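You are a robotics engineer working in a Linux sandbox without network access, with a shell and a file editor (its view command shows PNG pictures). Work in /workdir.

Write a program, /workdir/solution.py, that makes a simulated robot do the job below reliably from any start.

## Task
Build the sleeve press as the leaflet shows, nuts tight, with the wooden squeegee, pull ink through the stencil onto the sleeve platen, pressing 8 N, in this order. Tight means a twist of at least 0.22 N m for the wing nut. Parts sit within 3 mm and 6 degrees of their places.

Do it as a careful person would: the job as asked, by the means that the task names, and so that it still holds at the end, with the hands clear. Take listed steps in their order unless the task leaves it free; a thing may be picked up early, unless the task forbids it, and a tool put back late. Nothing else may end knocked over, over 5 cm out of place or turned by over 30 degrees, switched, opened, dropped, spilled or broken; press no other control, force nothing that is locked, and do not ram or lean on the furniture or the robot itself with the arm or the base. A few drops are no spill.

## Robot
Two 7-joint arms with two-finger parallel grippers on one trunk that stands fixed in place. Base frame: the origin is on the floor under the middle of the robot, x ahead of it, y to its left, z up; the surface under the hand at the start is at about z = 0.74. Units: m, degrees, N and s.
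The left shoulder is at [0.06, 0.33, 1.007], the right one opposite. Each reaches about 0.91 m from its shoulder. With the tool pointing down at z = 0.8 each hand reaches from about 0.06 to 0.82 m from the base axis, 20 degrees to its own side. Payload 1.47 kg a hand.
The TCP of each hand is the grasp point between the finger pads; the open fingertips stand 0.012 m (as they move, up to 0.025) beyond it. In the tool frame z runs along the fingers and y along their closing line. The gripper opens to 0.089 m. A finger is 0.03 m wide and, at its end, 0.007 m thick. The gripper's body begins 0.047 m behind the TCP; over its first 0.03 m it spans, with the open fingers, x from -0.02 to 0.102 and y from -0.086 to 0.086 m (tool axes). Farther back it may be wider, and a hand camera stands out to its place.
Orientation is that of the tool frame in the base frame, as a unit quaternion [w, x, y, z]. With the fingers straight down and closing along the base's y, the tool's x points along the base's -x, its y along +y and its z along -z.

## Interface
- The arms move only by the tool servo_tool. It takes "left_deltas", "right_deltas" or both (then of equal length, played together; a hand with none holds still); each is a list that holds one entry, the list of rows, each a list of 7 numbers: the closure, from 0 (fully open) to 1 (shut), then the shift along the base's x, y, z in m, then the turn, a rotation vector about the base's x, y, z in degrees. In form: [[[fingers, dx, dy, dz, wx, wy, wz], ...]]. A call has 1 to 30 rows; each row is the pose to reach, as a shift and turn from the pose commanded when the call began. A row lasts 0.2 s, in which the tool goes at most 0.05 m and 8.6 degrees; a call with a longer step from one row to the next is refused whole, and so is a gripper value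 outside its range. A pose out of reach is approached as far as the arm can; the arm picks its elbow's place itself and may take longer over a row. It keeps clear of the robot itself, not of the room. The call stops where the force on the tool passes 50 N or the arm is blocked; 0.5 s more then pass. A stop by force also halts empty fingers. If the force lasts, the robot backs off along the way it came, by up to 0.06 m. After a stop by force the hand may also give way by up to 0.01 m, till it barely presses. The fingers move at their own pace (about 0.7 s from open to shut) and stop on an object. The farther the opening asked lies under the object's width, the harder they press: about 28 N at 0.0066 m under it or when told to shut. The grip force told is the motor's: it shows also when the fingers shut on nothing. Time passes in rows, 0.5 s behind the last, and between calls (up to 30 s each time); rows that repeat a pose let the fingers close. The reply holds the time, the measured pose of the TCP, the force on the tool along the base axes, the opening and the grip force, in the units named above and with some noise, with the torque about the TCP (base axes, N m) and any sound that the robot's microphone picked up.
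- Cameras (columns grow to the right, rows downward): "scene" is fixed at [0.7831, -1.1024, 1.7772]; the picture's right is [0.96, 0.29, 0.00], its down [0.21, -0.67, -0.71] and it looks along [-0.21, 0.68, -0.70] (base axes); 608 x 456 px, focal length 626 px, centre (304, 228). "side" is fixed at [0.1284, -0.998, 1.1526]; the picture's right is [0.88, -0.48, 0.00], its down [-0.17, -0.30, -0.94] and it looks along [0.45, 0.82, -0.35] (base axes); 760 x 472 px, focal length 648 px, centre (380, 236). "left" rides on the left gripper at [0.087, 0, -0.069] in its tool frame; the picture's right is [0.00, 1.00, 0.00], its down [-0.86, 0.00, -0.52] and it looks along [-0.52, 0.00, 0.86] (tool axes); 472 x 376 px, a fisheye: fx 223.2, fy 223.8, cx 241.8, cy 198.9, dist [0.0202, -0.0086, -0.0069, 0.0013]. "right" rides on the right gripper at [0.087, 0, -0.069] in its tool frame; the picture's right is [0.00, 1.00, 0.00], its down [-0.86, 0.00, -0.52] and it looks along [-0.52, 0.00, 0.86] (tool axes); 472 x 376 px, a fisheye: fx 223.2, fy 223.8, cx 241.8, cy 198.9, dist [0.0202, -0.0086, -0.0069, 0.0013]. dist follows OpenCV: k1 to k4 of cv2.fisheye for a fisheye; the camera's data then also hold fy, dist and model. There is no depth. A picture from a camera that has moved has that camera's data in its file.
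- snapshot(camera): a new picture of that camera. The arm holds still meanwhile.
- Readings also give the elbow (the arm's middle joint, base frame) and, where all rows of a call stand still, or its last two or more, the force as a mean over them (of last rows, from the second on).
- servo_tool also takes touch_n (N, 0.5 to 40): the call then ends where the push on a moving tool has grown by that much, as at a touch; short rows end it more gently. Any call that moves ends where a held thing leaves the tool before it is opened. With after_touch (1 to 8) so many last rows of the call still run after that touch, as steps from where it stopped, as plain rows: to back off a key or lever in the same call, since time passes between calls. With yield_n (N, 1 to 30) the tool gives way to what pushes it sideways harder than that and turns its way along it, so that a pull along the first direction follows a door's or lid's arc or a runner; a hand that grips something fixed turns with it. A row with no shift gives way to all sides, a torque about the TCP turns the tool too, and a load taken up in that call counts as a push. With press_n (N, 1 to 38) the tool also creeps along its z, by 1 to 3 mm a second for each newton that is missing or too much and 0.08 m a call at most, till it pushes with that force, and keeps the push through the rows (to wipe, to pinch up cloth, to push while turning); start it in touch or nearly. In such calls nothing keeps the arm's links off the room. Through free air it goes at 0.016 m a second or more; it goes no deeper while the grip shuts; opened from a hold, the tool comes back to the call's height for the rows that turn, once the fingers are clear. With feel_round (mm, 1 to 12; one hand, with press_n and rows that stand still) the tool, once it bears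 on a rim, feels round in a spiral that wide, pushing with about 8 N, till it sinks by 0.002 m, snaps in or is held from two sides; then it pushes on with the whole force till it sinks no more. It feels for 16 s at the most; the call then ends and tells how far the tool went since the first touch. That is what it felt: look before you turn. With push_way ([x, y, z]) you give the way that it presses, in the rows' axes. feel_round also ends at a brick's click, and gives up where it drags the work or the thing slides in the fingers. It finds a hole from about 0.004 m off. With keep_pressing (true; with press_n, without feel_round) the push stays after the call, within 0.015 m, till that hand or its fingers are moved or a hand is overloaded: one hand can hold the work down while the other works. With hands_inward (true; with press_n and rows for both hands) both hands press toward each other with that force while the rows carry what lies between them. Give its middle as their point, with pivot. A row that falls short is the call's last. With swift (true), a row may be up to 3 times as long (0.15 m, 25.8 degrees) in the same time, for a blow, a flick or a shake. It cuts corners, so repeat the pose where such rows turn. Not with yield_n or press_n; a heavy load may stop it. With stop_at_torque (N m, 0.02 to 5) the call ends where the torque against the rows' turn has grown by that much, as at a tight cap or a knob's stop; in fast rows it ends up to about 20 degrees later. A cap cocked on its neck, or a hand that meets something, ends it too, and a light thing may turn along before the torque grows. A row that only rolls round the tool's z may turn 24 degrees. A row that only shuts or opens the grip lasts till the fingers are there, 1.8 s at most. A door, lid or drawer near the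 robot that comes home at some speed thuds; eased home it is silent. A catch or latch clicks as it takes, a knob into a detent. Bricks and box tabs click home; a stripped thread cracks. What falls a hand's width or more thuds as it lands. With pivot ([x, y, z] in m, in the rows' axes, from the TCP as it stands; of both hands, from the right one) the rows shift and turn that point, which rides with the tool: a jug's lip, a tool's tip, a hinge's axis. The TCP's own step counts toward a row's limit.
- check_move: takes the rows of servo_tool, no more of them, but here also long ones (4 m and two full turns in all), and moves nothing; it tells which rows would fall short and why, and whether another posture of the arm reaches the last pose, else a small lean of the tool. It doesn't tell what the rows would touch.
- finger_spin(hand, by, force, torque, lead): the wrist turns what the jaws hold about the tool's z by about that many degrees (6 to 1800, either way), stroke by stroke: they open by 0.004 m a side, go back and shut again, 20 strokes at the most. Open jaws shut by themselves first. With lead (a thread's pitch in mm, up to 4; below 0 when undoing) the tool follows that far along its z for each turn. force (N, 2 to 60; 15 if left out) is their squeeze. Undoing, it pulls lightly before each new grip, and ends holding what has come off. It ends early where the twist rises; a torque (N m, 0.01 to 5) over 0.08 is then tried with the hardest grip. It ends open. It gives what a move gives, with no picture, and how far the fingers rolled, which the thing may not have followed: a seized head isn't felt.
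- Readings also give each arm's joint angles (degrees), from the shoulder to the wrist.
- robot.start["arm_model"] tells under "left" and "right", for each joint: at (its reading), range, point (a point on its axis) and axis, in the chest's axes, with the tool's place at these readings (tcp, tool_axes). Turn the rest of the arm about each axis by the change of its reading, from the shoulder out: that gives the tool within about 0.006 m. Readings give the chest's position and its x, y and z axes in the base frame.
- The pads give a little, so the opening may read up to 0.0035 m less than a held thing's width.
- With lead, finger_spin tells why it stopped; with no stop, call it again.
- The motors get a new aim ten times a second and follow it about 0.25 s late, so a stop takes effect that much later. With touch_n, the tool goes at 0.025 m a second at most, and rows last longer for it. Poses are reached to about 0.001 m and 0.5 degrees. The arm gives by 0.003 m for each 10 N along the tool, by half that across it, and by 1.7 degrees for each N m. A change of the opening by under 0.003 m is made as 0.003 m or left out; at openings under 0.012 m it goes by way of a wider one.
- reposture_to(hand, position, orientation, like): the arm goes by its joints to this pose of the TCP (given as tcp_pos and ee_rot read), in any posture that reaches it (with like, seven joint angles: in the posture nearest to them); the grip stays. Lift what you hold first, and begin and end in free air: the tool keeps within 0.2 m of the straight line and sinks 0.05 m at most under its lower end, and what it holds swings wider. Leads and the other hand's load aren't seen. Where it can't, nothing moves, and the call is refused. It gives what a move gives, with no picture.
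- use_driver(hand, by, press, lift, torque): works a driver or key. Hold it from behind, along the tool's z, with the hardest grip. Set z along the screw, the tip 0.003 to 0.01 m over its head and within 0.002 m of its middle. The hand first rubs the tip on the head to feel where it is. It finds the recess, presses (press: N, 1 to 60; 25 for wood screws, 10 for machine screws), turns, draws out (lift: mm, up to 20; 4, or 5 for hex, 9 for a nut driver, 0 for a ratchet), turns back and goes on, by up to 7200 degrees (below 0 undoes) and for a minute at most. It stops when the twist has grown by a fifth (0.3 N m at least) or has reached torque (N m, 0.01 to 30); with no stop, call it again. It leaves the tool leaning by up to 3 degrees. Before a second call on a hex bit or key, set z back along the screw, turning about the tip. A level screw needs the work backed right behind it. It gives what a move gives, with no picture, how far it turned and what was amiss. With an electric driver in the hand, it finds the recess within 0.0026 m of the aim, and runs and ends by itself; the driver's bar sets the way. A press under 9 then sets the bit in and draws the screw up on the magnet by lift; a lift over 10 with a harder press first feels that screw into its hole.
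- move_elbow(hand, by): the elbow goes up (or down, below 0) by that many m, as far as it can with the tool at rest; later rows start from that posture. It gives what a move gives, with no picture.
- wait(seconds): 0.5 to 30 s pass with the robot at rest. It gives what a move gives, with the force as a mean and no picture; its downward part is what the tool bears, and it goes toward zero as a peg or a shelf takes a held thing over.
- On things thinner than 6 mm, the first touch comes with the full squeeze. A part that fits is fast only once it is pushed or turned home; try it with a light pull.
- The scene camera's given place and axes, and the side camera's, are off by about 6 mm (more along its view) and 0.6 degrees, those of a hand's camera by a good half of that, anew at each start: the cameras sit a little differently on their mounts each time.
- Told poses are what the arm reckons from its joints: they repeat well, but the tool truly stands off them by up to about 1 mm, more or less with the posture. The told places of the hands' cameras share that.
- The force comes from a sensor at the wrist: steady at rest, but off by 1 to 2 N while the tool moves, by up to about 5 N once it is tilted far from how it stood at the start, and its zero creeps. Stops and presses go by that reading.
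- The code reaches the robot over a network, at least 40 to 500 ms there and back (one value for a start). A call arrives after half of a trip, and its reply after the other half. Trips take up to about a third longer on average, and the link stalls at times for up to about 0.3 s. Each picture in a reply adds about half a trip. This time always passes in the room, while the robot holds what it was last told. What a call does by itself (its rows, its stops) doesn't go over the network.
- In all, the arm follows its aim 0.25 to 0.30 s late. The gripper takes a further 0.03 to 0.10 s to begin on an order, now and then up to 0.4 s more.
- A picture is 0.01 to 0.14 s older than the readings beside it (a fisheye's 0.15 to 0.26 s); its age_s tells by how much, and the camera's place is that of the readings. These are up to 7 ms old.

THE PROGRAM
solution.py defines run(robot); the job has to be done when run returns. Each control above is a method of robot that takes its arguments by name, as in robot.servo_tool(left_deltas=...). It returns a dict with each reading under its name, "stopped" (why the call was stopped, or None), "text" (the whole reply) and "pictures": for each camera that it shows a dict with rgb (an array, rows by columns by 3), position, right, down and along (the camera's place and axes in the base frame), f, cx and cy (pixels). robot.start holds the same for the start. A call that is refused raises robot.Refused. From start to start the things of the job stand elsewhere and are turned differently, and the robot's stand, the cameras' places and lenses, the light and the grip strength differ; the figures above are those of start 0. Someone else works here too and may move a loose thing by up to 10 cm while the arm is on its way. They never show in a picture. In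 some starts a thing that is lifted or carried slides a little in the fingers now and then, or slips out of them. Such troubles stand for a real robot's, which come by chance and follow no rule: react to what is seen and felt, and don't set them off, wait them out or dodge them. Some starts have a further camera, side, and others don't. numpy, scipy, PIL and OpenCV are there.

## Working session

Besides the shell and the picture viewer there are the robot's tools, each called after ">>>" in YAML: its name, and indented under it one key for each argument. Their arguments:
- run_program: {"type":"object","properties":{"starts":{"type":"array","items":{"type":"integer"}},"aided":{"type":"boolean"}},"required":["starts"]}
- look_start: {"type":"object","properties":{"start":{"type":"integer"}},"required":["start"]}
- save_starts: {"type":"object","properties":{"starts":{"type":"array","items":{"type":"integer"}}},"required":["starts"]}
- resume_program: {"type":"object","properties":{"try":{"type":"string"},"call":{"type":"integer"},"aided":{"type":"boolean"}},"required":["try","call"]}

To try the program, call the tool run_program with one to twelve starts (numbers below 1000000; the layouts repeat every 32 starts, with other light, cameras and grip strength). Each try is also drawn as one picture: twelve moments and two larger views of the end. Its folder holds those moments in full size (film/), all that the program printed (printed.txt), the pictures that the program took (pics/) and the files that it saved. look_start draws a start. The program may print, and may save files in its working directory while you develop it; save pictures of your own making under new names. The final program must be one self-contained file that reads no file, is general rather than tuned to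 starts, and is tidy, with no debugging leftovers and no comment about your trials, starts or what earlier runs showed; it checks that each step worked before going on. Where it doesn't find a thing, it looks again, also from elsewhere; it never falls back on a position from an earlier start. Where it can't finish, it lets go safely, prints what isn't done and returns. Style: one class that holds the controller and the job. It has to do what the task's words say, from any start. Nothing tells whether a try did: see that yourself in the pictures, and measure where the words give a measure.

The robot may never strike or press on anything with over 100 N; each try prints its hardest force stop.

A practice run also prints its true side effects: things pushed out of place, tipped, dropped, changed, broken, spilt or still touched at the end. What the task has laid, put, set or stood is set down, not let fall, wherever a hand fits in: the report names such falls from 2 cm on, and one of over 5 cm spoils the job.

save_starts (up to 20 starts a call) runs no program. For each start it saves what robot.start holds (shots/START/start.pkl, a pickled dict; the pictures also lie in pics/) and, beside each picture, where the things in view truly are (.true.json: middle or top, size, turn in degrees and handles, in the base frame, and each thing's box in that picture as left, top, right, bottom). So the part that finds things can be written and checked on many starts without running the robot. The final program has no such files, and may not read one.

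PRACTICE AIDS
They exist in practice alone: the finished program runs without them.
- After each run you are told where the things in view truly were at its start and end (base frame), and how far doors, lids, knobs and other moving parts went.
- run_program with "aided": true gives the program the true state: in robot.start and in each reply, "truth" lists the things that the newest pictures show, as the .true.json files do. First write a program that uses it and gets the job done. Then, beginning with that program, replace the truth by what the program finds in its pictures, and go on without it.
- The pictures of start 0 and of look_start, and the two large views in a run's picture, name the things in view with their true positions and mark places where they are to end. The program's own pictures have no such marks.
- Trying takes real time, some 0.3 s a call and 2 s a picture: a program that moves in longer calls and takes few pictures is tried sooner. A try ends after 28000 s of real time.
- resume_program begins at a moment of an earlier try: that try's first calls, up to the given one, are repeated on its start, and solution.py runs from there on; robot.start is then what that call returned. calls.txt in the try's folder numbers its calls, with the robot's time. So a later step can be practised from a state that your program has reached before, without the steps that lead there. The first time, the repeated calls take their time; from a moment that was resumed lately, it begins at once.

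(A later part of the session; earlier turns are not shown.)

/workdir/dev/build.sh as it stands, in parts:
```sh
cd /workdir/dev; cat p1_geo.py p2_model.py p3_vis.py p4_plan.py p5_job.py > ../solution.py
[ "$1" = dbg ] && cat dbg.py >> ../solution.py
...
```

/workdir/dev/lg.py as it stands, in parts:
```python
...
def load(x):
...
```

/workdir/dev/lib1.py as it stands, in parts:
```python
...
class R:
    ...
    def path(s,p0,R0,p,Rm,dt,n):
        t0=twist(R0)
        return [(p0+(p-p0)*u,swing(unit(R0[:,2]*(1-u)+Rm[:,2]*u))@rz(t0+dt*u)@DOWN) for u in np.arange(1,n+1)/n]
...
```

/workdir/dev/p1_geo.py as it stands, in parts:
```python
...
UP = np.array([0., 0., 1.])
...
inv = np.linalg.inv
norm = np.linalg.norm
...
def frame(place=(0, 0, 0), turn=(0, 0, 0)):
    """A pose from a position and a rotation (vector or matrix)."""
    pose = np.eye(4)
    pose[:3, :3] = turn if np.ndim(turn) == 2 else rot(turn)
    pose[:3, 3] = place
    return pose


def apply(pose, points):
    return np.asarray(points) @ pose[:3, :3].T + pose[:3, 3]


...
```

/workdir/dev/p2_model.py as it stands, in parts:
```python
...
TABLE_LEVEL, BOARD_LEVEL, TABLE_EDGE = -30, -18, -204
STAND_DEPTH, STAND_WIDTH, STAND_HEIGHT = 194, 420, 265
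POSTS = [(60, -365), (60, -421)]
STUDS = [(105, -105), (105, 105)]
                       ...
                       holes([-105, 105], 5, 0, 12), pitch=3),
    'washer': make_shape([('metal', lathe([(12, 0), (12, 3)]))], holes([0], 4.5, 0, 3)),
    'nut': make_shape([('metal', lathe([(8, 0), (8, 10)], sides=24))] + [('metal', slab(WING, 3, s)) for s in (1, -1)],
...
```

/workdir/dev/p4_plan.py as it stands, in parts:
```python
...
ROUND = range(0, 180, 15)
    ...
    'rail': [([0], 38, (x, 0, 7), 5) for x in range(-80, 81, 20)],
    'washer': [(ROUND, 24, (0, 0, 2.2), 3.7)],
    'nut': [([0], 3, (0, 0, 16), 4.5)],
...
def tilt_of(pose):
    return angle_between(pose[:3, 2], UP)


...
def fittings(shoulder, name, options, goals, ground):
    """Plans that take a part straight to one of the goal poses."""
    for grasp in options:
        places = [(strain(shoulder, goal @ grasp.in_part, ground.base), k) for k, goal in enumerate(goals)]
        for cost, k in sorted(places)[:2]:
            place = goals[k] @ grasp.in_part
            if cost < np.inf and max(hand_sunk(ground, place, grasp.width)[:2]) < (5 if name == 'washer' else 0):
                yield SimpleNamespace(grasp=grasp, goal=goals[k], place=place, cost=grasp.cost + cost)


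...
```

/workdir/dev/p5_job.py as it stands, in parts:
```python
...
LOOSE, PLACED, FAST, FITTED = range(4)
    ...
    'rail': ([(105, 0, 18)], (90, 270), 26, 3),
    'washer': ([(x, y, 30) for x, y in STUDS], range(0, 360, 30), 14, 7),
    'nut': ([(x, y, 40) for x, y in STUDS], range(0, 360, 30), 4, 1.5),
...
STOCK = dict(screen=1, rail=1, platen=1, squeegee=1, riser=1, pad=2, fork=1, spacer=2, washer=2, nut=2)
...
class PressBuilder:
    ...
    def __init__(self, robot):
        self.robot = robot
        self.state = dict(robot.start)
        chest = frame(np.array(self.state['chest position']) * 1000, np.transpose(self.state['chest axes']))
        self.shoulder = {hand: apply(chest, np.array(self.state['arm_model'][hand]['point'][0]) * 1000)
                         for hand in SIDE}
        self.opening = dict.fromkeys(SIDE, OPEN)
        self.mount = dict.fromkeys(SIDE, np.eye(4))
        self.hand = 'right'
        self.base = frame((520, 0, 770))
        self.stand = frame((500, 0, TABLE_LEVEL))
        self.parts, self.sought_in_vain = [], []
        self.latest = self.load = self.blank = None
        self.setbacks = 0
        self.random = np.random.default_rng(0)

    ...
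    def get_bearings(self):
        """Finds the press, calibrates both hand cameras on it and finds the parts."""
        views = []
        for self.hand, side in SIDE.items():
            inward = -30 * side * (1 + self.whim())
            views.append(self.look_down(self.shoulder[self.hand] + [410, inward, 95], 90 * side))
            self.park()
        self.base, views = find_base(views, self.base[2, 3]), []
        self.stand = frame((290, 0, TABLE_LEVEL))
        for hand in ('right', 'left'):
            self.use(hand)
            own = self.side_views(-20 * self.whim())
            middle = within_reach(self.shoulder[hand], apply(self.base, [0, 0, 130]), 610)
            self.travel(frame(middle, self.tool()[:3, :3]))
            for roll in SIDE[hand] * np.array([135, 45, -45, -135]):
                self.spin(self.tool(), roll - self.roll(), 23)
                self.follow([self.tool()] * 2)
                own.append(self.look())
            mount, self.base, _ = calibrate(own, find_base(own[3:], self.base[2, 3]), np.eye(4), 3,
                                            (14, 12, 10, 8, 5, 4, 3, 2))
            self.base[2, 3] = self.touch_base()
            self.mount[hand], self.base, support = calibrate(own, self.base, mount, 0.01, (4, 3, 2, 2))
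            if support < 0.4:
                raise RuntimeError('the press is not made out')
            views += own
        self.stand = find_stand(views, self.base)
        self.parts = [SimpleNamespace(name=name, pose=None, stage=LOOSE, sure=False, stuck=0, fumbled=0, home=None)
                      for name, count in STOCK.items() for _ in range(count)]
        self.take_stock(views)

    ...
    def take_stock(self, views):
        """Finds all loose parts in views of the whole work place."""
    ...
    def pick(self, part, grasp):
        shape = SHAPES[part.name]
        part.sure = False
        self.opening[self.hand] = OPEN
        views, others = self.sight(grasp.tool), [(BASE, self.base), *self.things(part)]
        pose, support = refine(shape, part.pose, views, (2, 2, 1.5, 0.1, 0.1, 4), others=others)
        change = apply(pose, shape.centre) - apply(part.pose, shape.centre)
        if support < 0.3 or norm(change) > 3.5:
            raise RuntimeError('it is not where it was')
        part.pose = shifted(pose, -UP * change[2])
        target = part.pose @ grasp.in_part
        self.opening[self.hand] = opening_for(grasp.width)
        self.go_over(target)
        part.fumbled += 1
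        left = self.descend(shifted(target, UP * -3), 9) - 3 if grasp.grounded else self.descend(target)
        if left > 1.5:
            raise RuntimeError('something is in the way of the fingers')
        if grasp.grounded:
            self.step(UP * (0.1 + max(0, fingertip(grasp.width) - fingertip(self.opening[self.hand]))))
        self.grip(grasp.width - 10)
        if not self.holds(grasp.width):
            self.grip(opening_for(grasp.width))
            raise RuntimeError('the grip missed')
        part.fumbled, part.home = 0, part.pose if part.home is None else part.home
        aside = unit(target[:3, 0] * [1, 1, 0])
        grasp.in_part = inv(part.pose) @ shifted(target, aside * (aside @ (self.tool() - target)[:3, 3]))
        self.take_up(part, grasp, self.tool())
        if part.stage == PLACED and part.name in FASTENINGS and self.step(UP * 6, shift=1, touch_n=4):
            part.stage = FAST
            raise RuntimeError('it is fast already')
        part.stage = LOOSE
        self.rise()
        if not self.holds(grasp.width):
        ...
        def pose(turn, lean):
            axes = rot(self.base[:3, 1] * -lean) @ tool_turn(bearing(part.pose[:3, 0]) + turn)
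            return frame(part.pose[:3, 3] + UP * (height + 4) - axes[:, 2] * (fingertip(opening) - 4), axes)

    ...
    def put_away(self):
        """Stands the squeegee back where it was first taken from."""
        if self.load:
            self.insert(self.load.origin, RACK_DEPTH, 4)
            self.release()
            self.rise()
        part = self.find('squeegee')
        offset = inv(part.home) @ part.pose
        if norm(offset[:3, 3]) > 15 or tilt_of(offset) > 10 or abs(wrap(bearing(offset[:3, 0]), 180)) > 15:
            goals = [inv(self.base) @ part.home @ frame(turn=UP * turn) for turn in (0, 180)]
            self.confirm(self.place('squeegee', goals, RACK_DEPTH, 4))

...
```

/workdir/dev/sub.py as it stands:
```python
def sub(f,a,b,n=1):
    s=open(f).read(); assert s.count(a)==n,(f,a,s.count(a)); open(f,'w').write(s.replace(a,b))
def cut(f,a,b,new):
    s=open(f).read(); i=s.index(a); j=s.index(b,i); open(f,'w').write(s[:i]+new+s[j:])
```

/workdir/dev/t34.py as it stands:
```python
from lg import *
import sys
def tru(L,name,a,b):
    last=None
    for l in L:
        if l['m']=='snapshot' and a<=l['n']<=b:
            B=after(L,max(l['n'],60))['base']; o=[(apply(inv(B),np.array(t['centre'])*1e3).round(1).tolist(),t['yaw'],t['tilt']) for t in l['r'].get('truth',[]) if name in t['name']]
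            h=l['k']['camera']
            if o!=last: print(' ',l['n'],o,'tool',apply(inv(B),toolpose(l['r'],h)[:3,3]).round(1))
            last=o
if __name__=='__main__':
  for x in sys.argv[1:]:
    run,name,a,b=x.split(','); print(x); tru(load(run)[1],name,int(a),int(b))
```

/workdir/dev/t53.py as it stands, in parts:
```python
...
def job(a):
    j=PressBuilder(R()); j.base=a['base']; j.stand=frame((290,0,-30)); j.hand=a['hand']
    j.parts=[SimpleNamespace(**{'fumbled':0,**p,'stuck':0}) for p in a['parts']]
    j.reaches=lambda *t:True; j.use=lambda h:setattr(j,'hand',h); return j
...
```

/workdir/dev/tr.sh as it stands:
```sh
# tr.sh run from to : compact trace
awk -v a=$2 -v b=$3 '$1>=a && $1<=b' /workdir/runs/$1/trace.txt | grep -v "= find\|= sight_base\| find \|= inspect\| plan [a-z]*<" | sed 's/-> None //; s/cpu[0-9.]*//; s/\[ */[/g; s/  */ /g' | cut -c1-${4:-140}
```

```bash
cd /workdir/dev; python3 - <<'E'
from sub import *
sub('p2_model.py',"'washer': make_shape","'washer': make_shape")
sub('p4_plan.py',"'washer': [(ROUND, 24, (0, 0, 2.2), 3.7)],","'washer': [(ROUND, 24, (0, 0, 0.7), 4)],")
sub('p4_plan.py',"< (5 if name == 'washer' else 0)","< (6.5 if name == 'washer' else 0)")
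sub('p5_job.py',"range(0, 360, 30), 14, 7),","range(0, 360, 30), 14, 8),")
E
bash tr.sh 031_start426 2010 2260 170 | grep -v "refine fitted\|genexpr"; python3 t34.py 031_start426,squeegee,1140,1300 | head
```

```text
2011.3 #1146 locate squeegee ['<38.7 209.1 -18.0|0> 0.83+0.55']
2011.3 #1147 = plan -> plan(grasp(left w22 l21 g0) fit><64.0 4.4 93.9|21> c1.7) F [0.4 -0.2 0.7] M0.02 w88.7 
2011.3 #1147 pick squeegee<38.7 209.1 -18.0|0> t0 grasp(left w22 l21 g0)
2021.1 #1151 refine pick moved [-0.1 0.5 -3.3] turn [-0. -0. 0.] sup 0.67 vs wooden squeegee [0. 0.2 -2.9] t0
2027.9 #1154 = descend <38.6 214.0 43.4|21> -> 0.4 F [0.1 0.2 0.3] M0.01 w30.8 <39.0 213.5 43.8|21>
2029.2 #1155 = grip 12 F [0.2 0.2 0.3] M0.01 w21.9 <39.0 213.5 43.9|21>
2032.1 #1157 DROP squeegee <38.8 214.2 134.0|21>
2033.4 #1158 !! pull DROP
2033.4 #1158 SETBACK pull DROP
2034.6 #1159 = grip 31 F [-0.3 -0.6 0.3] M0.03 w31.3 <45.3 220.6 133.8|22>
2034.6 #1159 untangle
2034.6 #1159 pull
2034.6 #1159 inspect squeegee<43.6 216.2 72.5|2> t2
2042.5 #1165 locate squeegee ['<37.6 202.9 -17.2|11> 0.81+0.57']
2042.5 #1165 inspect squeegee<37.6 202.9 -17.2|11> t11
2056.3 #1171 locate squeegee ['<35.6 203.5 -17.1|12> 0.83+0.54']
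2056.3 #1172 = plan -> plan(grasp(left w22 l21 g0) fit><64.0 4.4 93.9|21> c2.3) F [-0.1 0. 0.8] M0.01 w88.7 
2056.3 #1172 pick squeegee<35.6 203.5 -17.1|12> t12 grasp(left w22 l21 g0)
2066.3 #1176 refine pick moved [0.6 0.8 -3. ] turn [-0. -0. 0.4] sup 0.60 vs wooden squeegee [-0.6 -0.3 -2.5] t11
2070.0 #1178 = descend <48.9 208.4 43.0|24> -> 43.1 F [0.1 -0.3 1.4] M0.04 w30.8 <49.7 208.5 86.1|24>
2070.0 #1178 !! pick something is in the way of the fingers
2070.0 #1178 !! pull something is in the way of the fingers
2070.0 #1178 SETBACK pull something is in the way of the fingers
2071.8 #1179 untangle
2071.8 #1179 pull
2071.8 #1179 inspect squeegee<36.2 204.3 -17.1|12> t12
2079.3 #1185 locate squeegee ['<38.7 204.9 -20.3|10> 0.85+0.49']
2079.3 #1186 = plan -> plan(grasp(left w22 l21 g0) fit><64.0 12.9 93.9|21> c2.7) F [0. -0.3 0.5] M0.03 w88.7 
2079.3 #1186 pick squeegee<38.7 204.9 -20.3|10> t10 grasp(left w22 l21 g0)
2088.7 #1190 refine pick moved [0.4 0.6 -0.6] turn [-0. 0. -0.6] sup 0.48 vs wooden squeegee [0.6 -0.2 -3.1] t11
2092.5 #1192 = descend <49.1 216.3 40.6|21> -> 44.2 F [0.3 -0.1 1.8] M-0.01 w30.4 <50.0 216.4 84.9|21>
2092.5 #1192 !! pick something is in the way of the fingers
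2092.5 #1192 !! pull something is in the way of the fingers
2092.5 #1192 SETBACK pull something is in the way of the fingers
2094.2 #1193 untangle
2094.2 #1193 survey
2127.3 #1210 take_stock [8]
2127.3 #1210 locate squeegee ['<39.2 204.2 -16.6|10> 0.83+0.65', '<72.6 -30.7 60.5|90> 0.06+0.22']
2127.3 #1210 locate washer ['<58.6 -363.4 -9.0|0> 0.86+0.54', '<54.5 -423.6 -8.9|0> 0.65+0.43', '<272.1 530.6 -30.0|0> 0.47+0.05']
2127.3 #1210 pull
2127.3 #1210 inspect squeegee<39.2 204.2 -16.6|10> t10
2150.4 #1217 locate squeegee ['<38.7 203.8 -16.7|11> 0.86+0.54']
2150.4 #1218 = plan -> plan(grasp(left w22 l21 g0) fit><64.0 12.9 93.9|21> c2.7) F [0. -0.4 0.5] M0.03 w88.7 
2150.4 #1218 pick squeegee<38.7 203.8 -16.7|11> t11 grasp(left w22 l21 g0)
2159.5 #1222 refine pick moved [0.1 -0. -3. ] turn [-0. 0. -0.2] sup 0.56 vs wooden squeegee [-0.1 -1.3 -1.9] t11
2163.3 #1224 = descend <49.9 215.6 43.9|22> -> 41.6 F [-0.1 -0.2 1.9] M0.01 w30.8 <50.4 216.3 85.5|22>
2163.3 #1224 !! pick something is in the way of the fingers
2163.3 #1224 !! pull something is in the way of the fingers
2163.3 #1224 SETBACK pull something is in the way of the fingers
2165.1 #1225 untangle
2165.1 #1225 pull
2165.1 #1225 inspect squeegee<38.8 203.8 -16.7|11> t11
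2173.2 #1231 locate squeegee ['<38.4 204.3 -17.0|11> 0.79+0.56']
2173.2 #1231 nudge squeegee<38.4 204.3 -17.0|11> t11 ns
2173.2 #1231 !! plan it lies awkwardly
2173.2 #1231 !! pull it lies awkwardly
2173.2 #1231 SETBACK pull it lies awkwardly
2173.2 #1231 untangle
2173.2 #1231 pull
2173.2 #1231 inspect squeegee<38.4 204.3 -17.0|11> t11
2183.0 #1237 locate squeegee ['<38.6 204.0 -16.7|11> 0.85+0.54']
2183.0 #1238 = plan -> plan(grasp(left w22 l14 g0) fit><64.0 2.6 93.0|14> c3.0) F [0.3 -0.6 0.9] M0.02 w88.4 
2183.0 #1238 pick squeegee<38.6 204.0 -16.7|11> t11 grasp(left w22 l14 g0)
2192.0 #1242 refine pick moved [0.2 1.4 -3.5] turn [-0. 0. -0.7] sup 0.53 vs wooden squeegee [-0.1 0.2 -2.5] t11
2192.0 #1242 !! pick it is not where it was
2192.0 #1242 !! pull it is not where it was
2192.0 #1242 SETBACK pull it is not where it was
2192.0 #1242 untangle
2192.0 #1242 pull
2192.0 #1242 inspect squeegee<38.6 204.0 -16.7|11> t11
2200.0 #1248 locate squeegee ['<38.2 204.2 -16.7|11> 0.82+0.54']
2200.0 #1249 = plan -> plan(grasp(left w22 l14 g0) fit><64.0 10.9 93.0|14> c3.3) F [0.1 -0.5 0.6] M0.03 w88.4 
2200.0 #1249 pick squeegee<38.2 204.2 -16.7|11> t11 grasp(left w22 l14 g0)
2209.6 #1253 refine pick moved [0.6 0.7 -3.2] turn [-0. 0. -0.4] sup 0.57 vs wooden squeegee [-0.1 -0.2 -2.2] t11
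2213.4 #1255 = descend <50.0 214.7 42.9|17> -> 41.4 F [-0.4 -0.4 2.5] M0.01 w31.3 <51.1 215.2 84.3|17>
2213.4 #1255 !! pick something is in the way of the fingers
2213.4 #1255 !! pull something is in the way of the fingers
2213.4 #1255 SETBACK pull something is in the way of the fingers
2215.2 #1256 untangle
2215.2 #1256 put_away
2215.2 #1256 inspect squeegee<38.8 204.9 -16.7|11> t11
2222.6 #1262 locate squeegee ['<37.7 203.8 -16.9|11> 0.84+0.54']
2222.6 #1263 = plan -> plan(grasp(left w22 l0 g0) fit><39.8 209.6 39.5|0> c0.0) F [-0.2 -0.2 0.6] M0.03 w88.7 
2222.6 #1263 pick squeegee<37.7 203.8 -16.9|11> t11 grasp(left w22 l0 g0)
2232.3 #1267 refine pick moved [0.6 1.6 -2.7] turn [-0. 0. -0.4] sup 0.54 vs wooden squeegee [-0.2 0.5 -2. ] t11
2236.1 #1269 = descend <49.5 204.6 39.5|11> -> 42.8 F [0.3 0. 1.3] M0.03 w30.8 <49.8 204.6 82.3|11>
2236.1 #1269 !! pick something is in the way of the fingers
2236.1 #1269 !! put_away something is in the way of the fingers
2236.1 #1269 SETBACK away something is in the way of the fingers
2237.8 #1270 untangle
2237.8 #1270 put_away
2237.8 #1270 inspect squeegee<38.3 205.4 -16.9|11> t11
2244.9 #1276 locate squeegee ['<39.4 203.5 -16.8|10> 0.86+0.61']
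031_start426,squeegee,1140,1300
  1142 [([38.6, 209.5, 19.2], -90.0, 0)] tool [ -9.5 302.8 109.3]
  1161 [([44.6, 204.5, 19.2], -90.0, 11)] tool [-33.  288.5 109.7]
  1210 [([45.7, 204.4, 19.2], -90.0, 11)] tool [-25.1 -61.3 161.2]
```

```bash
cd /workdir/dev; grep SETBACK ../runs/031_start419/trace.txt | tail -14 | cut -c1-120; t=$(grep "SETBACK pull DROP" ../runs/031_start419/trace.txt | awk '{print $1}'); bash tr.sh 031_start419 $t 9999 150 | grep -v "refine\|genexpr\|= grip\|untangle\|!!" | head -60
```

```text
1324.8 #802  SETBACK pad DROP
1422.0 #867  SETBACK pad the grip missed
1456.6 #892  SETBACK pad DROP
1584.8 #974  SETBACK screen DROP
1661.8 #1030  SETBACK pull it is not where it was
1679.0 #1041  SETBACK pull it is not where it was
1712.6 #1059  SETBACK pull DROP
1915.0 #1160  SETBACK away stopped in row 6 (right hand): the held thing left the tool; the commanded pose is now the me
1976.0 #1199  SETBACK away it is not where it was
1990.8 #1210  SETBACK away it is not where it was
2090.1 #1262  SETBACK away it is not where it was
2106.2 #1273  SETBACK away it is not where it was
2122.3 #1284  SETBACK away it is not where it was
2138.6 #1295  SETBACK away it is not where it was
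1712.6 #1059 SETBACK pull DROP
1713.7 #1060 survey
1746.6 #1078 take_stock [8]
1746.6 #1078 locate squeegee ['<-25.3 156.7 11.0|90> 0.86+0.66', '<41.4 -29.7 78.1|90> 0.01+0.22']
1746.6 #1078 pull
1746.6 #1078 inspect squeegee<-25.3 156.7 11.0|90> t90
1765.2 #1085 locate squeegee ['<-25.5 156.2 11.0|90> 0.82+0.58', '<95.6 51.9 41.5|90> 0.05+0.46', '<43.5 51.9 78.0|90> 0.07+0.30']
1773.3 #1087 = plan -> plan(grasp(right w60 l-20 g0) stage><8.9 -242.0 32.8|69> c8.7) F [-0.6 0.3 -0.8] M-0.01 w88.8 
1773.3 #1087 pick squeegee<-25.5 156.2 11.0|90> t90 grasp(right w60 l-20 g0)
1786.3 #1094 = descend <-25.3 104.7 34.9|20> -> 0.5 F [-0.8 0.3 -0.6] M-0.04 w68.6 <-26.1 104.7 35.4|20>
1789.4 #1096 set_down <8.9 -242.0 32.8|69>
1803.2 #1100 = descend <8.9 -242.0 27.8|69> 10 -> 7.2 F [-1.7 0.3 -0.6] M-0.18 w60.1 <8.4 -242.2 35.0|69>
1806.2 #1102 inspect squeegee<-0.2 -220.8 -15.7|1> t1
1815.4 #1108 locate squeegee ['<-1.2 -219.1 -18.0|0> 0.83+0.46']
1820.2 #1110 = plan -> plan(grasp(left w22 l0 g0) fit><64.0 0.0 90.0|0> c0.3) F [-0.9 -0.1 0.2] M-0.02 w88.8 
1820.2 #1110 pick squeegee<-1.2 -219.1 -18.0|0> t0 grasp(left w22 l0 g0)
1833.2 #1117 = descend <-0.1 -220.0 39.5|0> -> 0.4 F [-0.8 -0.1 0.4] M-0.02 w30.7 <-0.4 -220.7 39.9|0>
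1853.8 #1129 = descend <64.0 0.3 85.0|0> 26 -> 5.5 F [-0.8 -0.1 0.7] M-0.02 w22.1 <64.1 -0.3 90.5|0>
1867.1 #1134 put_away
1867.1 #1134 insert <0.6 -220.0 39.7|0> 19 4
1876.7 #1138 = descend <0.7 -220.0 67.1|0> 0 -> 0.1 F [-0.7 -0.3 0. ] M-0.02 w22.1 <0.8 -220.1 67.2|0>
1884.6 #1141 = sink 807.6 [-0.8 -0.2 -0.4] -> 809.9 F [-2. 0.4 3.7] M0.02 w22.1 <0.4 -220.1 39.5|0>
1888.2 #1143 inspect squeegee<1.1 -220.0 -18.1|0> t0
1899.5 #1150 locate squeegee ['<-0.2 -219.4 -18.0|0> 0.85+0.53']
1899.5 #1151 = plan -> plan(grasp(right w22 l0 g0) stage><-20.0 -240.0 39.5|0> c0.0) F [-0.2 0.4 -0.6] M-0.01 w88.8 
1899.5 #1151 pick squeegee<-0.2 -219.4 -18.0|0> t0 grasp(right w22 l0 g0)
1911.7 #1158 = descend <-0.5 -219.7 39.5|0> -> -0.3 F [-0.3 0.1 -0.7] M-0.01 w30.7 <-1.0 -219.6 39.2|0>
1915.0 #1160 SETBACK away stopped in row 6 (right hand): the held thing left the tool; the commanded pose is now the measured one
1916.2 #1161 put_away
1916.2 #1161 inspect squeegee<-0.5 -219.9 72.3|0> t0
1921.7 #1167 locate squeegee ['<31.6 -206.9 12.0|90> 0.81+0.37']
1921.7 #1167 inspect squeegee<31.6 -206.9 12.0|90> t90
1928.5 #1173 locate squeegee ['<31.9 -208.1 12.0|90> 0.80+0.54']
1928.5 #1174 = plan -> plan(grasp(right w22 l-26 g0) stage><5.5 -233.6 45.9|64> c1.9) F [-0.5 0.4 -0.8] M-0.01 w88.4 
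1928.5 #1174 pick squeegee<31.9 -208.1 12.0|90> t90 grasp(right w22 l-26 g0)
1941.7 #1181 = descend <90.1 -186.9 26.7|26> -> 0.0 F [-0.7 0.6 -1.2] M0.05 w31.7 <90.1 -186.9 26.7|26>
1944.8 #1183 set_down <5.5 -233.6 45.9|64>
1956.2 #1186 = descend <5.5 -233.6 40.9|64> 10 -> 4.6 F [-1.5 0.4 -0.4] M-0.17 w22.1 <5.7 -233.5 45.5|64>
1959.2 #1188 inspect squeegee<0.3 -219.7 -18.4|0> t0
1968.7 #1194 locate squeegee ['<-0.9 -220.9 -18.0|0> 0.78+0.43']
1968.7 #1195 = plan -> plan(grasp(right w22 l0 g0) stage><-20.0 -240.0 39.5|0> c0.2) F [-0.5 0.5 -0.6] M0.00 w88.8 
1968.7 #1195 pick squeegee<-0.9 -220.9 -18.0|0> t0 grasp(right w22 l0 g0)
1976.0 #1199 SETBACK away it is not where it was
1976.0 #1199 put_away
1976.0 #1199 inspect squeegee<-0.9 -220.9 -18.0|0> t0
1983.2 #1205 locate squeegee ['<-0.6 -220.6 -18.0|0> 0.79+0.41']
1983.2 #1206 = plan -> plan(grasp(right w22 l0 g0) stage><-40.0 -220.0 39.5|0> c0.3) F [-0.2 0.4 -0.6] M-0.01 w88.8 
1983.2 #1206 pick squeegee<-0.6 -220.6 -18.0|0> t0 grasp(right w22 l0 g0)
1990.8 #1210 SETBACK away it is not where it was
1990.8 #1210 survey
2018.9 #1227 take_stock [8]
2018.9 #1227 locate squeegee ['<-0.7 -221.7 -18.0|0> 0.85+0.50', '<39.8 24.3 41.5|90> 0.05+0.26']
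2018.9 #1227 put_away
2018.9 #1227 inspect squeegee<-0.7 -221.7 -18.0|0> t0
2035.3 #1234 locate squeegee ['<-0.7 -221.1 -18.0|0> 0.79+0.40']
2040.9 #1236 = plan -> plan(grasp(left w22 l0 g0) stage><-20.0 -240.0 39.5|0> c0.5) F [-0.7 -0.1 -0.1] M-0.02 w88.8 
2040.9 #1236 pick squeegee<-0.7 -221.1 -18.0|0> t0 grasp(left w22 l0 g0)
2055.1 #1243 = descend <0.6 -219.8 39.5|0> -> 0.6 F [-0.5 -0.1 -0.1] M-0.02 w30.7 <0.7 -219.4 40.1|0>
2058.2 #1245 set_down <-20.0 -240.0 39.5|0>
2065.7 #1248 = descend <-20.0 -240.0 34.5|0> 10 -> 5.7 F [-0.9 -0.4 0.4] M-0.02 w22.1 <-19.9 -240.0 40.2|0>
```

```bash
cd /workdir/dev; git -C /workdir status 2>/dev/null | head -3; grep -n "0, 0, 0.7\|6.5 if" p4_plan.py; cat t53.py; bash tr.sh 031_start419 1640 1720 170 | grep "refine pick\|= plan\|locate"; bash tr.sh 031_start419 1970 2140 170 | grep "refine pick"
```

```text
13:    'washer': [(ROUND, 24, (0, 0, 0.7), 4)],
200:            if cost < np.inf and max(hand_sunk(ground, place, grasp.width)[:2]) < (6.5 if name == 'washer' else 0):
# planner on logged situations
import lg, glob, sys, re, time
from lg import *
class R:
    class Refused(Exception): pass
    start=pickle.load(open('/workdir/shots/0/start.pkl','rb'))
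def job(a):
    j=PressBuilder(R()); j.base=a['base']; j.stand=frame((290,0,-30)); j.hand=a['hand']
    j.parts=[SimpleNamespace(**{'fumbled':0,**p,'stuck':0}) for p in a['parts']]
    j.reaches=lambda *t:True; j.use=lambda h:setattr(j,'hand',h); return j
def goals(j,name): return [j.base@g for g in (j.seats(name) or [frame((STROKE_START,0,STENCIL_LEVEL),UP*t) for t in(90,270)])]
if __name__=='__main__':
  D=sorted(sum((glob.glob(f'/workdir/runs/{x}_*') for x in sys.argv[1].split(',')),[])); N=0
  for d in D[int(sys.argv[2])::2]:
    r,L=load(d.split('/')[-1]); tr=open(d+'/trace.txt').read()
    for m in re.finditer(r'#(\d+) += plan -> plan\(grasp\((\w+) w(\d+) l(\S+) g\d\) (\w+)>\S+ \S+ \S+ c(\S+)\)[^\n]*\n[^\n]* pick (\w+)<(\S+) (\S+) (\S+)\|',tr):
        a=[l for l in L if l['m']=='after' and l['k']=='plan' and l['n']==int(m[1])][0]; j=job(a); name=m[7]
        c=apply(j.base,[float(m[k]) for k in(8,9,10)]); p=min((p for p in j.parts if p.name==name and p.pose is not None),key=lambda p:norm(p.pose[:3,3]-c)); N+=1
        try: P=j.plan(p,goals(j,name)); o=(P.grasp.hand,'fit' if P.goal is not None else 'stage',P.cost)
        except RuntimeError as e: o=(None,'NONE',99)
        if o[1]!=m[5] or o[2]>float(m[6])+1.5: print(d[-3:],m[1],name,m[2],m[5],m[6],'->',o[0],o[1],'%.1f'%o[2])
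  print(N,'plans')
1645.5 #1019 locate squeegee ['<-42.0 219.0 -7.0|90> 0.88+0.36']
1653.2 #1025 locate squeegee ['<-43.4 219.8 -7.0|90> 0.87+0.40']
1653.2 #1026 = plan -> plan(grasp(left w60 l-20 g0) stage><37.9 340.4 32.8|69> c4.2) F [-0.8 0. 0.2] M-0.01 w88.8 
1661.8 #1030 refine pick moved [-0.4 -1.8 1.1] turn [0. -0. -0.5] sup 0.29 vs wooden squeegee [-1.7 -0.9 -3.4] t74
1670.4 #1036 locate squeegee ['<-42.6 219.1 -7.0|90> 0.86+0.40']
1670.4 #1037 = plan -> plan(grasp(left w60 l-20 g0) stage><37.9 340.4 32.8|69> c4.7) F [-0.8 0. 0.1] M-0.02 w88.8 
1679.0 #1041 refine pick moved [-0.9 -1.5 1.6] turn [0. -0. 1.1] sup 0.30 vs wooden squeegee [-2. -1. -3.] t74
1688.0 #1047 locate squeegee ['<-43.4 218.0 -12.8|73> 0.93+0.62']
1688.0 #1048 = plan -> plan(grasp(left w60 l-20 g0) stage><37.2 360.1 38.9|52> c2.2) F [-0.9 -0.2 0.1] M-0.01 w88.8 
1698.9 #1052 refine pick moved [-0.4 -1.7 1.6] turn [0. -0. 0.3] sup 0.51 vs wooden squeegee [0. -1.8 2.1] t74
1976.0 #1199 refine pick moved [0.3 1.9 -3.3] turn [-0. -0. 3.1] sup 0.48 vs wooden squeegee [-0.9 1.6 -2.4] t0
1990.8 #1210 refine pick moved [-0.1 1.5 -3.6] turn [-0. -0. 2.6] sup 0.56 vs wooden squeegee [-1. 1.5 -2.6] t0
2048.7 #1240 refine pick moved [1.3 1.3 -2. ] turn [-0. -0. 2.3] sup 0.57 vs wooden squeegee [0. 0.8 -1.1] t0
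2090.1 #1262 refine pick moved [1.2 -0.2 -3.6] turn [0. 0. 2.4] sup 0.59 vs wooden squeegee [0.8 -0.3 -2.7] t0
2106.2 #1273 refine pick moved [1.5 0.5 -3.4] turn [0. 0. -0.1] sup 0.56 vs wooden squeegee [0.5 0. -2.5] t0
2122.3 #1284 refine pick moved [-0. 0.8 -4.3] turn [-0. 0. 0.6] sup 0.53 vs wooden squeegee [-1.3 0.2 -3.4] t0
2138.6 #1295 refine pick moved [0.3 0.4 -3.9] turn [-0. -0. 0.2] sup 0.51 vs wooden squeegee [-0.7 -0.2 -3. ] t0
```

```bash
cd /workdir/dev; cat > t57.py <<'E'
from t53 import *
r,L=load('031_start419')
a=[l for l in L if l['m']=='after' and l['k']=='plan' and l['n']==1151][0]; j=job(a)
p=[p for p in j.parts if p.name=='squeegee'][0]
print('home',(inv(j.base)@p.home).round(2))
for q in j.parts: print(q.name, q.stage, None if q.pose is None else apply(inv(j.base),q.pose[:3,3]).round())
E
python3 t57.py
```

```text
home [[ 8.5000e-01  1.1000e-01 -5.1000e-01 -4.2490e+01]
 [-5.2000e-01  2.7000e-01 -8.1000e-01  2.1616e+02]
 [ 5.0000e-02  9.6000e-01  2.9000e-01 -1.2740e+01]
 [ 0.0000e+00  0.0000e+00  0.0000e+00  1.0000e+00]]
screen 3 [-5.  0. 30.]
rail 3 [105.   0.  18.]
platen 3 [-5.  0. 17.]
squeegee 0 [  -0. -219.  -18.]
riser 3 [-5.  0. -0.]
pad 3 [-110.   55.   -0.]
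pad 3 [-111.  -55.    0.]
fork 3 [106.  -1.  30.]
spacer 3 [105. 105.  -0.]
spacer 3 [ 105. -105.   -0.]
washer 3 [ 105. -105.   30.]
washer 3 [105. 105.  30.]
nut 3 [105. 105.  40.]
nut 3 [ 105. -105.   40.]
```

```bash
cd /workdir/dev; python3 - <<'E'
from sub import *
sub('p5_job.py',"if support < 0.3 or norm(change) > 3.5:","if support < 0.3 or norm(change * [1, 1, 0.5]) > 3.5:")
sub('p5_job.py',"        part.fumbled, part.home = 0, part.pose if part.home is None else part.home\n",
"""        part.fumbled = 0
        if part.name == 'squeegee' and self.home is None:
            self.home = part.pose if tilt_of(part.pose) < 5 else self.base @ RACK
""")
sub('p5_job.py',"stuck=0, fumbled=0, home=None)","stuck=0, fumbled=0)")
sub('p5_job.py',"self.latest = self.load = self.blank = None","self.latest = self.load = self.blank = self.home = None")
sub('p5_job.py',"offset = inv(part.home) @ part.pose","offset = inv(self.home) @ part.pose")
sub('p5_job.py',"inv(self.base) @ part.home @","inv(self.base) @ self.home @")
sub('p5_job.py','"""Stands the squeegee back where it was first taken from."""','"""Stands the squeegee back where it stood when it was first taken, or else in its rack."""')
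sub('p2_model.py',"POSTS = [","RACK = frame((40, 210, BOARD_LEVEL), UP * 90)\nPOSTS = [")
E
python3 t34.py 031_start419,squeegee,0,1030 | head -8; grep "SETBACK\|nudge" ../runs/031_start419/trace.txt | cut -c1-90 | head -24
```

```text
031_start419,squeegee,0,1030
  3 [([-22.2, 211.2, 18.5], 142.0, 0)] tool [ -2.3 152.9 262.3]
  76 [([-20.4, 210.4, 18.5], 142.0, 0)] tool [106.  -71.3 100.9]
  88 [([-20.2, 210.4, 18.5], 142.0, 0)] tool [103.2 -69.   97.5]
  108 [([-20.8, 210.8, 18.5], 142.0, 0)] tool [ 77.9 128.7 103. ]
  133 [([-21.2, 210.8, 18.5], 142.0, 0)] tool [ 77.3 126.5  99.4]
  172 [([-22.4, 210.4, 18.5], 142.0, 0)] tool [ 68.4 -88.6  98.1]
  206 [([-20.0, 210.0, 18.5], 142.0, 0)] tool [ 69.6 -89.4  98. ]
 273.6 #145  SETBACK rail DROP
 383.1 #213  SETBACK rail it does not sit in its place
 533.5 #303  SETBACK washer the grip missed
 556.9 #320  SETBACK washer the grip missed
 672.8 #400  SETBACK nut DROP
 847.3 #503  SETBACK nut stopped in row 5 (right hand): the held thing left the tool; the 
 924.4 #548  SETBACK nut stopped in row 6 (right hand): the held thing left the tool; the 
1017.6 #606  SETBACK fork DROP
1157.7 #695  SETBACK riser DROP
1324.8 #802  SETBACK pad DROP
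1422.0 #867  SETBACK pad the grip missed
1456.6 #892  SETBACK pad DROP
1584.8 #974  SETBACK screen DROP
1661.8 #1030  SETBACK pull it is not where it was
1679.0 #1041  SETBACK pull it is not where it was
1712.6 #1059  SETBACK pull DROP
1915.0 #1160  SETBACK away stopped in row 6 (right hand): the held thing left the tool; th
1976.0 #1199  SETBACK away it is not where it was
1990.8 #1210  SETBACK away it is not where it was
2090.1 #1262  SETBACK away it is not where it was
2106.2 #1273  SETBACK away it is not where it was
2122.3 #1284  SETBACK away it is not where it was
2138.6 #1295  SETBACK away it is not where it was
```

```bash
cd /workdir/dev; cat t34.py; python3 t34.py 031_start419,squeegee,0,1030 | awk 'NR==2 || /, [1-9][0-9]*\)\]/' | head -4;  python3 t34.py 031_start419,squeegee,0,1030 | grep -B2 -m1 ", [1-9][0-9]*)\]"; python3 - <<'E'
from lg import *
for d in sorted(glob.glob('/workdir/runs/0[23]*_start*')):
    if not os.path.exists(d+'/log.pkl') or d[14:17]<'027': continue
    try: r,L=load(d.split('/')[-1])
    except Exception: continue
    A=[l for l in L if l['m']=='after' and l['k']=='get_bearings']
    if not A: continue
    B=A[0]['base']
    for l in L:
        t=[t for t in l.get('r',{}).get('truth',[]) or [] if 'squeegee' in t['name']] if l['m']=='snapshot' else []
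        if t:
            c=apply(inv(B),np.array(t[0]['centre'])*1e3)
            if norm(c[:2]-[40,210])>8: print(d[14:],l['n'],c.round())
            break
E
```

```text
from lg import *
import sys
def tru(L,name,a,b):
    last=None
    for l in L:
        if l['m']=='snapshot' and a<=l['n']<=b:
            B=after(L,max(l['n'],60))['base']; o=[(apply(inv(B),np.array(t['centre'])*1e3).round(1).tolist(),t['yaw'],t['tilt']) for t in l['r'].get('truth',[]) if name in t['name']]
            h=l['k']['camera']
            if o!=last: print(' ',l['n'],o,'tool',apply(inv(B),toolpose(l['r'],h)[:3,3]).round(1))
            last=o
if __name__=='__main__':
  for x in sys.argv[1:]:
    run,name,a,b=x.split(','); print(x); tru(load(run)[1],name,int(a),int(b))
  3 [([-22.2, 211.2, 18.5], 142.0, 0)] tool [ -2.3 152.9 262.3]
  977 [([-63.8, 187.7, -1.5], 149.0, 77)] tool [-51.4 281.4 160.5]
  992 [([-64.0, 188.0, -1.5], 149.0, 77)] tool [ -5.8 100.8  97.2]
  1011 [([-63.0, 188.0, -2.5], 148.0, 74)] tool [-4.5 31.  97. ]
  940 [([-23.4, 211.7, 18.5], 142.0, 0)] tool [-119.1   90.2  105.5]
  963 [([-23.7, 211.6, 18.5], 142.0, 0)] tool [ -4.9 -31.   97.7]
  977 [([-63.8, 187.7, -1.5], 149.0, 77)] tool [-51.4 281.4 160.5]
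027_start0 3 [-44. 229.  19.]
027_start17 3 [ 19. 169.  20.]
027_start21 3 [ -9. 184.  19.]
027_start3 3 [-20. 211.  19.]
027_start5 3 [-34. 185.  19.]
028_start321 3 [-163.  295.   19.]
028_start322 3 [-89. 193.  19.]
028_start324 2 [-78. 216.  20.]
028_start337 3 [ 19. 170.  19.]
028_start341 3 [ -9. 185.  18.]
028_start343 3 [-130.  447.   19.]
028_start347 3 [-36. 217.  19.]
028_start348 3 [-46. 231.  19.]
028_start349 3 [-160.  193.   19.]
029_start353 3 [-164.  295.   19.]
029_start354 3 [-90. 193.  19.]
029_start355 3 [-23. 212.  19.]
029_start356 2 [-79. 216.  19.]
029_start369 3 [ 20. 168.  19.]
029_start373 3 [ -8. 185.  20.]
029_start375 3 [-131.  448.   19.]
029_start381 3 [-160.  192.   19.]
030_start390 2 [-79. 218.  18.]
030_start391 3 [ -9. 197.  19.]
030_start393 3 [-157.  230.   20.]
030_start395 3 [-160.  189.   19.]
030_start396 3 [-150.  427.   19.]
030_start400 2 [-37. 221.  19.]
030_start402 3 [-64. 203.  19.]
030_start408 3 [-14. 211.  19.]
030_start410 3 [-47. 457.   8.]
030_start414 3 [-152.  180.   19.]
031_start416 3 [-43. 229.  19.]
031_start417 3 [-164.  295.   19.]
031_start419 3 [-22. 211.  19.]
031_start421 3 [-35. 184.  19.]
031_start422 2 [-79. 217.  20.]
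031_start428 3 [-150.  427.   20.]
031_start432 2 [-37. 221.  19.]
031_start433 3 [ 19. 169.  20.]
031_start440 3 [-14. 211.  19.]
031_start447 2 [-145.  335.   19.]
```

```bash
cd /workdir/dev; python3 - <<'E'
from sub import *
sub('p5_job.py',"""        if part.name == 'squeegee' and self.home is None:
            self.home = part.pose if tilt_of(part.pose) < 5 else self.base @ RACK
""","""        if part.home is None:
            part.home = part.pose if part.first_seen is None or tilt_of(part.pose) < 5 else part.first_seen
""")
sub('p5_job.py',"""        self.parts = [SimpleNamespace(name=name, pose=None, stage=LOOSE, sure=False, stuck=0, fumbled=0)
                      for name, count in STOCK.items() for _ in range(count)]
        self.take_stock(views)
""","""        self.parts = [SimpleNamespace(name=name, pose=None, home=None, stage=LOOSE, sure=False, stuck=0, fumbled=0)
                      for name, count in STOCK.items() for _ in range(count)]
        self.take_stock(views)
        for part in self.parts:
            part.first_seen = part.pose
""")
sub('p5_job.py',"self.latest = self.load = self.blank = self.home = None","self.latest = self.load = self.blank = None")
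sub('p5_job.py',"offset = inv(self.home) @ part.pose","offset = inv(part.home) @ part.pose")
sub('p5_job.py',"inv(self.base) @ self.home @","inv(self.base) @ part.home @")
sub('p5_job.py','"""Stands the squeegee back where it stood when it was first taken, or else in its rack."""','"""Stands the squeegee back where it stood before it was taken."""')
sub('p2_model.py',"RACK = frame((40, 210, BOARD_LEVEL), UP * 90)\n","")
E
t=$(grep "SETBACK riser DROP" ../runs/031_start422/trace.txt | awk '{print $1}'); bash tr.sh 031_start422 $t $(python3 -c "print($t+330)") 150 | grep -v "refine fitted\|genexpr\|untangle\|!!" | head -44; python3 t34.py 031_start422,riser,0,2000 | tail -3
```

```text
 796.8 #459 SETBACK riser DROP
 798.1 #460 = grip 45 F [-0.5 0.2 0.6] M-0.01 w44.9 <-11.3 -129.2 104.0|5>
 798.1 #460 inspect riser<-9.3 -127.9 77.1|5> t5
 804.1 #466 locate riser ['<-9.8 -155.2 0.0|90> 0.94+0.73']
 804.1 #466 inspect riser<-9.8 -155.2 0.0|90> t90
 812.0 #472 locate riser ['<-9.8 -155.3 0.0|90> 0.96+0.77']
 812.0 #472 SETBACK riser there is no room for the fingers
 812.0 #472 nudge riser<-9.8 -155.3 0.0|90> t90 ns
 821.5 #476 = descend <64.6 -184.2 19.6|0> -> 0.5 F [-0.7 0.3 0.7] M-0.01 w0.0 <64.5 -184.1 20.1|0>
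 823.6 #477 SETBACK riser there is no room for the fingers
 825.5 #478 survey
 855.5 #495 take_stock [8]
 855.5 #495 locate screen ['<36.1 355.2 -9.8|0> 0.79+0.60', '<-254.6 482.3 -10.0|0> 0.00+0.19']
 855.5 #495 locate platen ['<-0.5 -208.3 -17.9|0> 0.93+0.70']
 855.5 #495 locate squeegee ['<-79.3 218.5 -18.0|0> 0.90+0.59', '<-54.5 377.0 65.9|0> 0.14+0.34']
 855.5 #495 locate riser ['<-27.3 -151.8 0.0|90> 0.94+0.74']
 855.5 #495 locate pad ['<-121.5 316.2 -3.0|90> 0.92+0.90', '<-120.5 431.6 -3.0|90> 0.91+0.78', '<7.6 325.0 -9.1|0> 0.11+0.30']
 855.5 #495 inspect riser<-27.3 -151.8 0.0|90> t90
 879.3 #502 locate riser ['<-27.5 -152.0 0.0|90> 0.95+0.74']
 879.3 #502 nudge riser<-27.5 -152.0 0.0|90> t90 ns
 889.1 #506 = descend <50.3 -160.8 7.5|0> -> -0.3 F [-0.4 0.5 0.8] M-0.01 w0.0 <50.0 -160.9 7.2|0>
 891.2 #507 SETBACK riser there is no room for the fingers
 893.1 #508 inspect riser<-27.5 -152.0 0.0|90> t90
 899.0 #514 locate riser ['<-50.1 -151.6 0.0|90> 0.96+0.67']
 899.0 #514 nudge riser<-50.1 -151.6 0.0|90> t90 ns
 908.4 #518 = descend <27.3 -160.4 7.5|0> -> 0.7 F [-0.3 0.5 0.5] M0.00 w0.0 <26.8 -160.7 8.2|0>
 910.5 #519 SETBACK riser there is no room for the fingers
 912.4 #520 inspect riser<-50.1 -151.6 0.0|90> t90
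 918.3 #526 locate riser ['<-73.3 -151.2 0.0|90> 0.96+0.68']
 918.3 #526 nudge riser<-73.3 -151.2 0.0|90> t90 ns
 928.5 #530 = descend <3.7 -160.0 7.5|0> -> 0.4 F [-0.2 0.4 0.8] M-0.01 w0.0 <3.4 -160.4 7.9|0>
 930.6 #531 SETBACK riser there is no room for the fingers
 932.5 #532 inspect riser<-73.3 -151.2 0.0|90> t90
 939.2 #538 locate riser ['<-95.9 -151.3 0.0|90> 0.95+0.69']
 939.2 #538 nudge riser<-95.9 -151.3 0.0|90> t90 ns
 949.2 #542 = descend <-173.0 -159.5 7.5|0> -> 1.0 F [-0.2 0.1 0.7] M0.00 w0.0 <-172.7 -158.9 8.5|0>
 951.3 #543 SETBACK riser there is no room for the fingers
 953.2 #545 = plan -> plan(grasp(right w56 l0 g0) fit><-5.0 -0.0 41.2|0> c0.0) F [-0.2 0.2 0.8] M0.00 w0.0 
 953.2 #545 pick platen<-0.5 -208.3 -17.9|0> t0 grasp(right w56 l0 g0)
 957.9 #549 refine pick moved [-0.6 -0.4 0.4] turn [-0. -0. -0.1] sup 0.67 vs sleeve platen [-0.3 1. -0. ] t0
 965.7 #552 = descend <-1.1 -208.7 6.3|0> -> 0.7 F [-0.1 0.2 0.6] M-0.01 w64.9 <-1.2 -208.5 7.0|0>
 967.0 #553 = grip 46 F [-0.5 -0.3 2.5] M0.07 w55.9 <-1.2 -208.6 7.1|0>
 972.8 #558 insert <-5.0 0.0 41.2|0> 9 2.5
 976.4 #560 = descend <-5.0 -0.0 60.2|0> 0 -> 0.1 F [-0.1 0.1 0.2] M0.00 w55.9 <-4.7 0.3 60.3|0>
  858 [([-74.7, -159.1, 0.5], -168.0, 90)] tool [-73.2 253.5 129.9]
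  867 [([-74.7, -159.1, 0.5], -158.0, 90)] tool [-84.9 183.5  97.5]
  869 [([-74.5, -158.9, 0.5], -158.0, 90)] tool [-71.8 252.6  98. ]
```

```bash
cd /workdir/dev; t=$(grep "SETBACK rail DROP" ../runs/031_start428/trace.txt | awk '{print $1}'); bash tr.sh 031_start428 $(python3 -c "print($t-20)") 9999 170 | grep -v "refine fitted\|genexpr\|untangle\|!!\|locate [^r]\|locate ri" | head -34; python3 t34.py 031_start428,rail,0,2000 | cut -c1-200| tail -2
```

```text
 333.0 #184 refine pick moved [-2.1 -0.9 0.6] turn [0.1 -0. -0. ] sup 0.61 vs register rail [0.9 -0.3 0.6] t0
 341.0 #187 = descend <124.8 -305.4 8.7|0> -> -0.3 F [-0.2 0.2 0.2] M0.00 w46.8 <124.6 -305.1 8.4|0>
 342.4 #188 = grip 28 F [-0.6 0.2 0.6] M-0.07 w38.0 <124.4 -305.1 8.5|0>
 346.2 #190 DROP rail <113.3 -129.8 100.9|1>
 347.8 #191 SETBACK rail DROP
 348.9 #192 = grip 47 F [-0.2 0.1 0.2] M0.00 w47.3 <112.9 -117.7 101.0|1>
 348.9 #192 inspect rail<112.9 -118.4 74.3|1> t1
 356.4 #198 locate rail ['<201.7 -129.0 -30.0|0> 0.87+0.81']
 356.4 #198 inspect rail<201.7 -129.0 -30.0|0> t0
 363.5 #204 locate rail ['<201.5 -129.2 -29.9|0> 0.81+0.74']
 363.5 #204 SETBACK rail there is no room for the fingers
 363.5 #204 nudge rail<201.5 -129.2 -29.9|0> t0 ns
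 363.5 #204 SETBACK rail there is no room for the fingers
 363.5 #204 survey
 397.7 #221 take_stock [8]
 397.7 #221 locate rail ['<203.0 -129.1 -30.0|0> 0.84+0.64']
 397.7 #221 nudge rail<203.0 -129.1 -30.0|0> t0 ns
 425.8 #222 SETBACK rail there is no room for the fingers
 425.8 #222 inspect rail<203.0 -129.1 -30.0|0> t0
 434.1 #228 locate rail ['<200.7 -129.7 -29.9|0> 0.80+0.73']
 434.1 #228 nudge rail<200.7 -129.7 -29.9|0> t0 ns
 434.1 #228 SETBACK rail there is no room for the fingers
 434.1 #228 inspect rail<200.7 -129.7 -29.9|0> t0
 442.4 #234 locate rail ['<200.6 -129.8 -29.9|0> 0.82+0.75']
 442.4 #234 nudge rail<200.6 -129.8 -29.9|0> t0 ns
 442.4 #234 SETBACK rail there is no room for the fingers
 442.4 #234 inspect rail<200.6 -129.8 -29.9|0> t0
 450.6 #240 locate rail ['<200.7 -129.7 -29.9|0> 0.82+0.75']
 450.6 #240 nudge rail<200.7 -129.7 -29.9|0> t0 ns
 450.6 #240 SETBACK rail there is no room for the fingers
  194 [([103.4, 104.9, 9.5], 109.0, 0), ([58.8, -365.0, -7.5], -90.0, 0), ([104.1, -105.1, 9.5], -165.0, 0), ([58.7, -421.0, -7.5], -90.0, 0), ([200.1, -129.2, -19.5], -86.0, 0)] tool [ 10.7 -90.4 157
  221 [([103.3, 104.6, 9.5], 109.0, 0), ([57.5, -365.2, -7.5], -90.0, 0), ([103.5, -105.4, 9.5], -165.0, 0), ([57.3, -421.2, -7.5], -90.0, 0), ([199.4, -129.8, -19.5], -86.0, 0)] tool [-24.6  61.4 160
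```

```bash
cd /workdir/dev; t=$(grep "SETBACK spacer DROP" ../runs/031_start431/trace.txt | tail -1| awk '{print $1}'); bash tr.sh 031_start431 $t 9999 190 | grep -v "refine fitted\|genexpr\|untangle\|!!\|locate [^s]\|locate s[cq]" | head -24; python3 t34.py 031_start431,spacer,0,2000 | cut -c1-200| tail -2
```

```text
 284.5 #158 SETBACK spacer DROP
 285.7 #159 = grip 29 F [0. -0.1 -0.3] M0.01 w28.8 <-43.5 -208.1 103.4|13>
 285.7 #159 inspect spacer<-39.7 -206.3 72.7|2> t2
 291.9 #165 locate spacer []
 291.9 #165 SETBACK spacer it is not where it was
 291.9 #165 survey
 321.9 #182 take_stock [8]
 321.9 #182 locate spacer ['<-177.5 132.9 -20.0|90> 0.02+0.63', '<-170.4 127.3 -8.0|90> 0.00+0.59', '<178.4 -272.3 -20.0|90> 0.17+0.40']
 353.9 #188 locate spacer ['<-182.3 126.6 -7.5|84> 0.00+0.60', '<-186.3 131.9 -20.0|90> 0.00+0.43', '<-51.4 1.3 10.0|90> 0.00+0.21']
 360.8 #194 locate spacer []
 367.1 #200 locate spacer []
 373.9 #206 locate spacer ['<104.9 98.4 10.0|90> 0.02+0.10']
 384.8 #213 locate spacer []
 391.0 #219 locate spacer ['<163.2 -127.3 -30.0|0> 0.00+0.21', '<180.5 -95.5 -8.0|90> 0.00+0.14']
 401.4 #226 locate spacer []
 407.8 #232 locate spacer []
 418.3 #239 locate spacer []
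 424.9 #245 locate spacer ['<175.3 -274.0 8.9|90> 0.01+0.09', '<183.7 -302.3 8.9|90> 0.00+0.00']
 434.7 #252 locate spacer []
 441.1 #258 locate spacer []
 450.8 #265 locate spacer []
 457.4 #271 locate spacer []
 457.4 #271 SETBACK spacer it is not to be seen
 457.4 #271 survey
  523 [([105.2, -105.7, 9.4], 116.0, 180), ([-46.9, -210.6, 3.4], 88.0, 0)] tool [-39.2 -61.9 161.3]
  631 [([105.3, -106.0, 9.4], 116.0, 180), ([-46.9, -210.8, 3.4], 88.0, 0)] tool [-150.6  -62.1  160.8]
```

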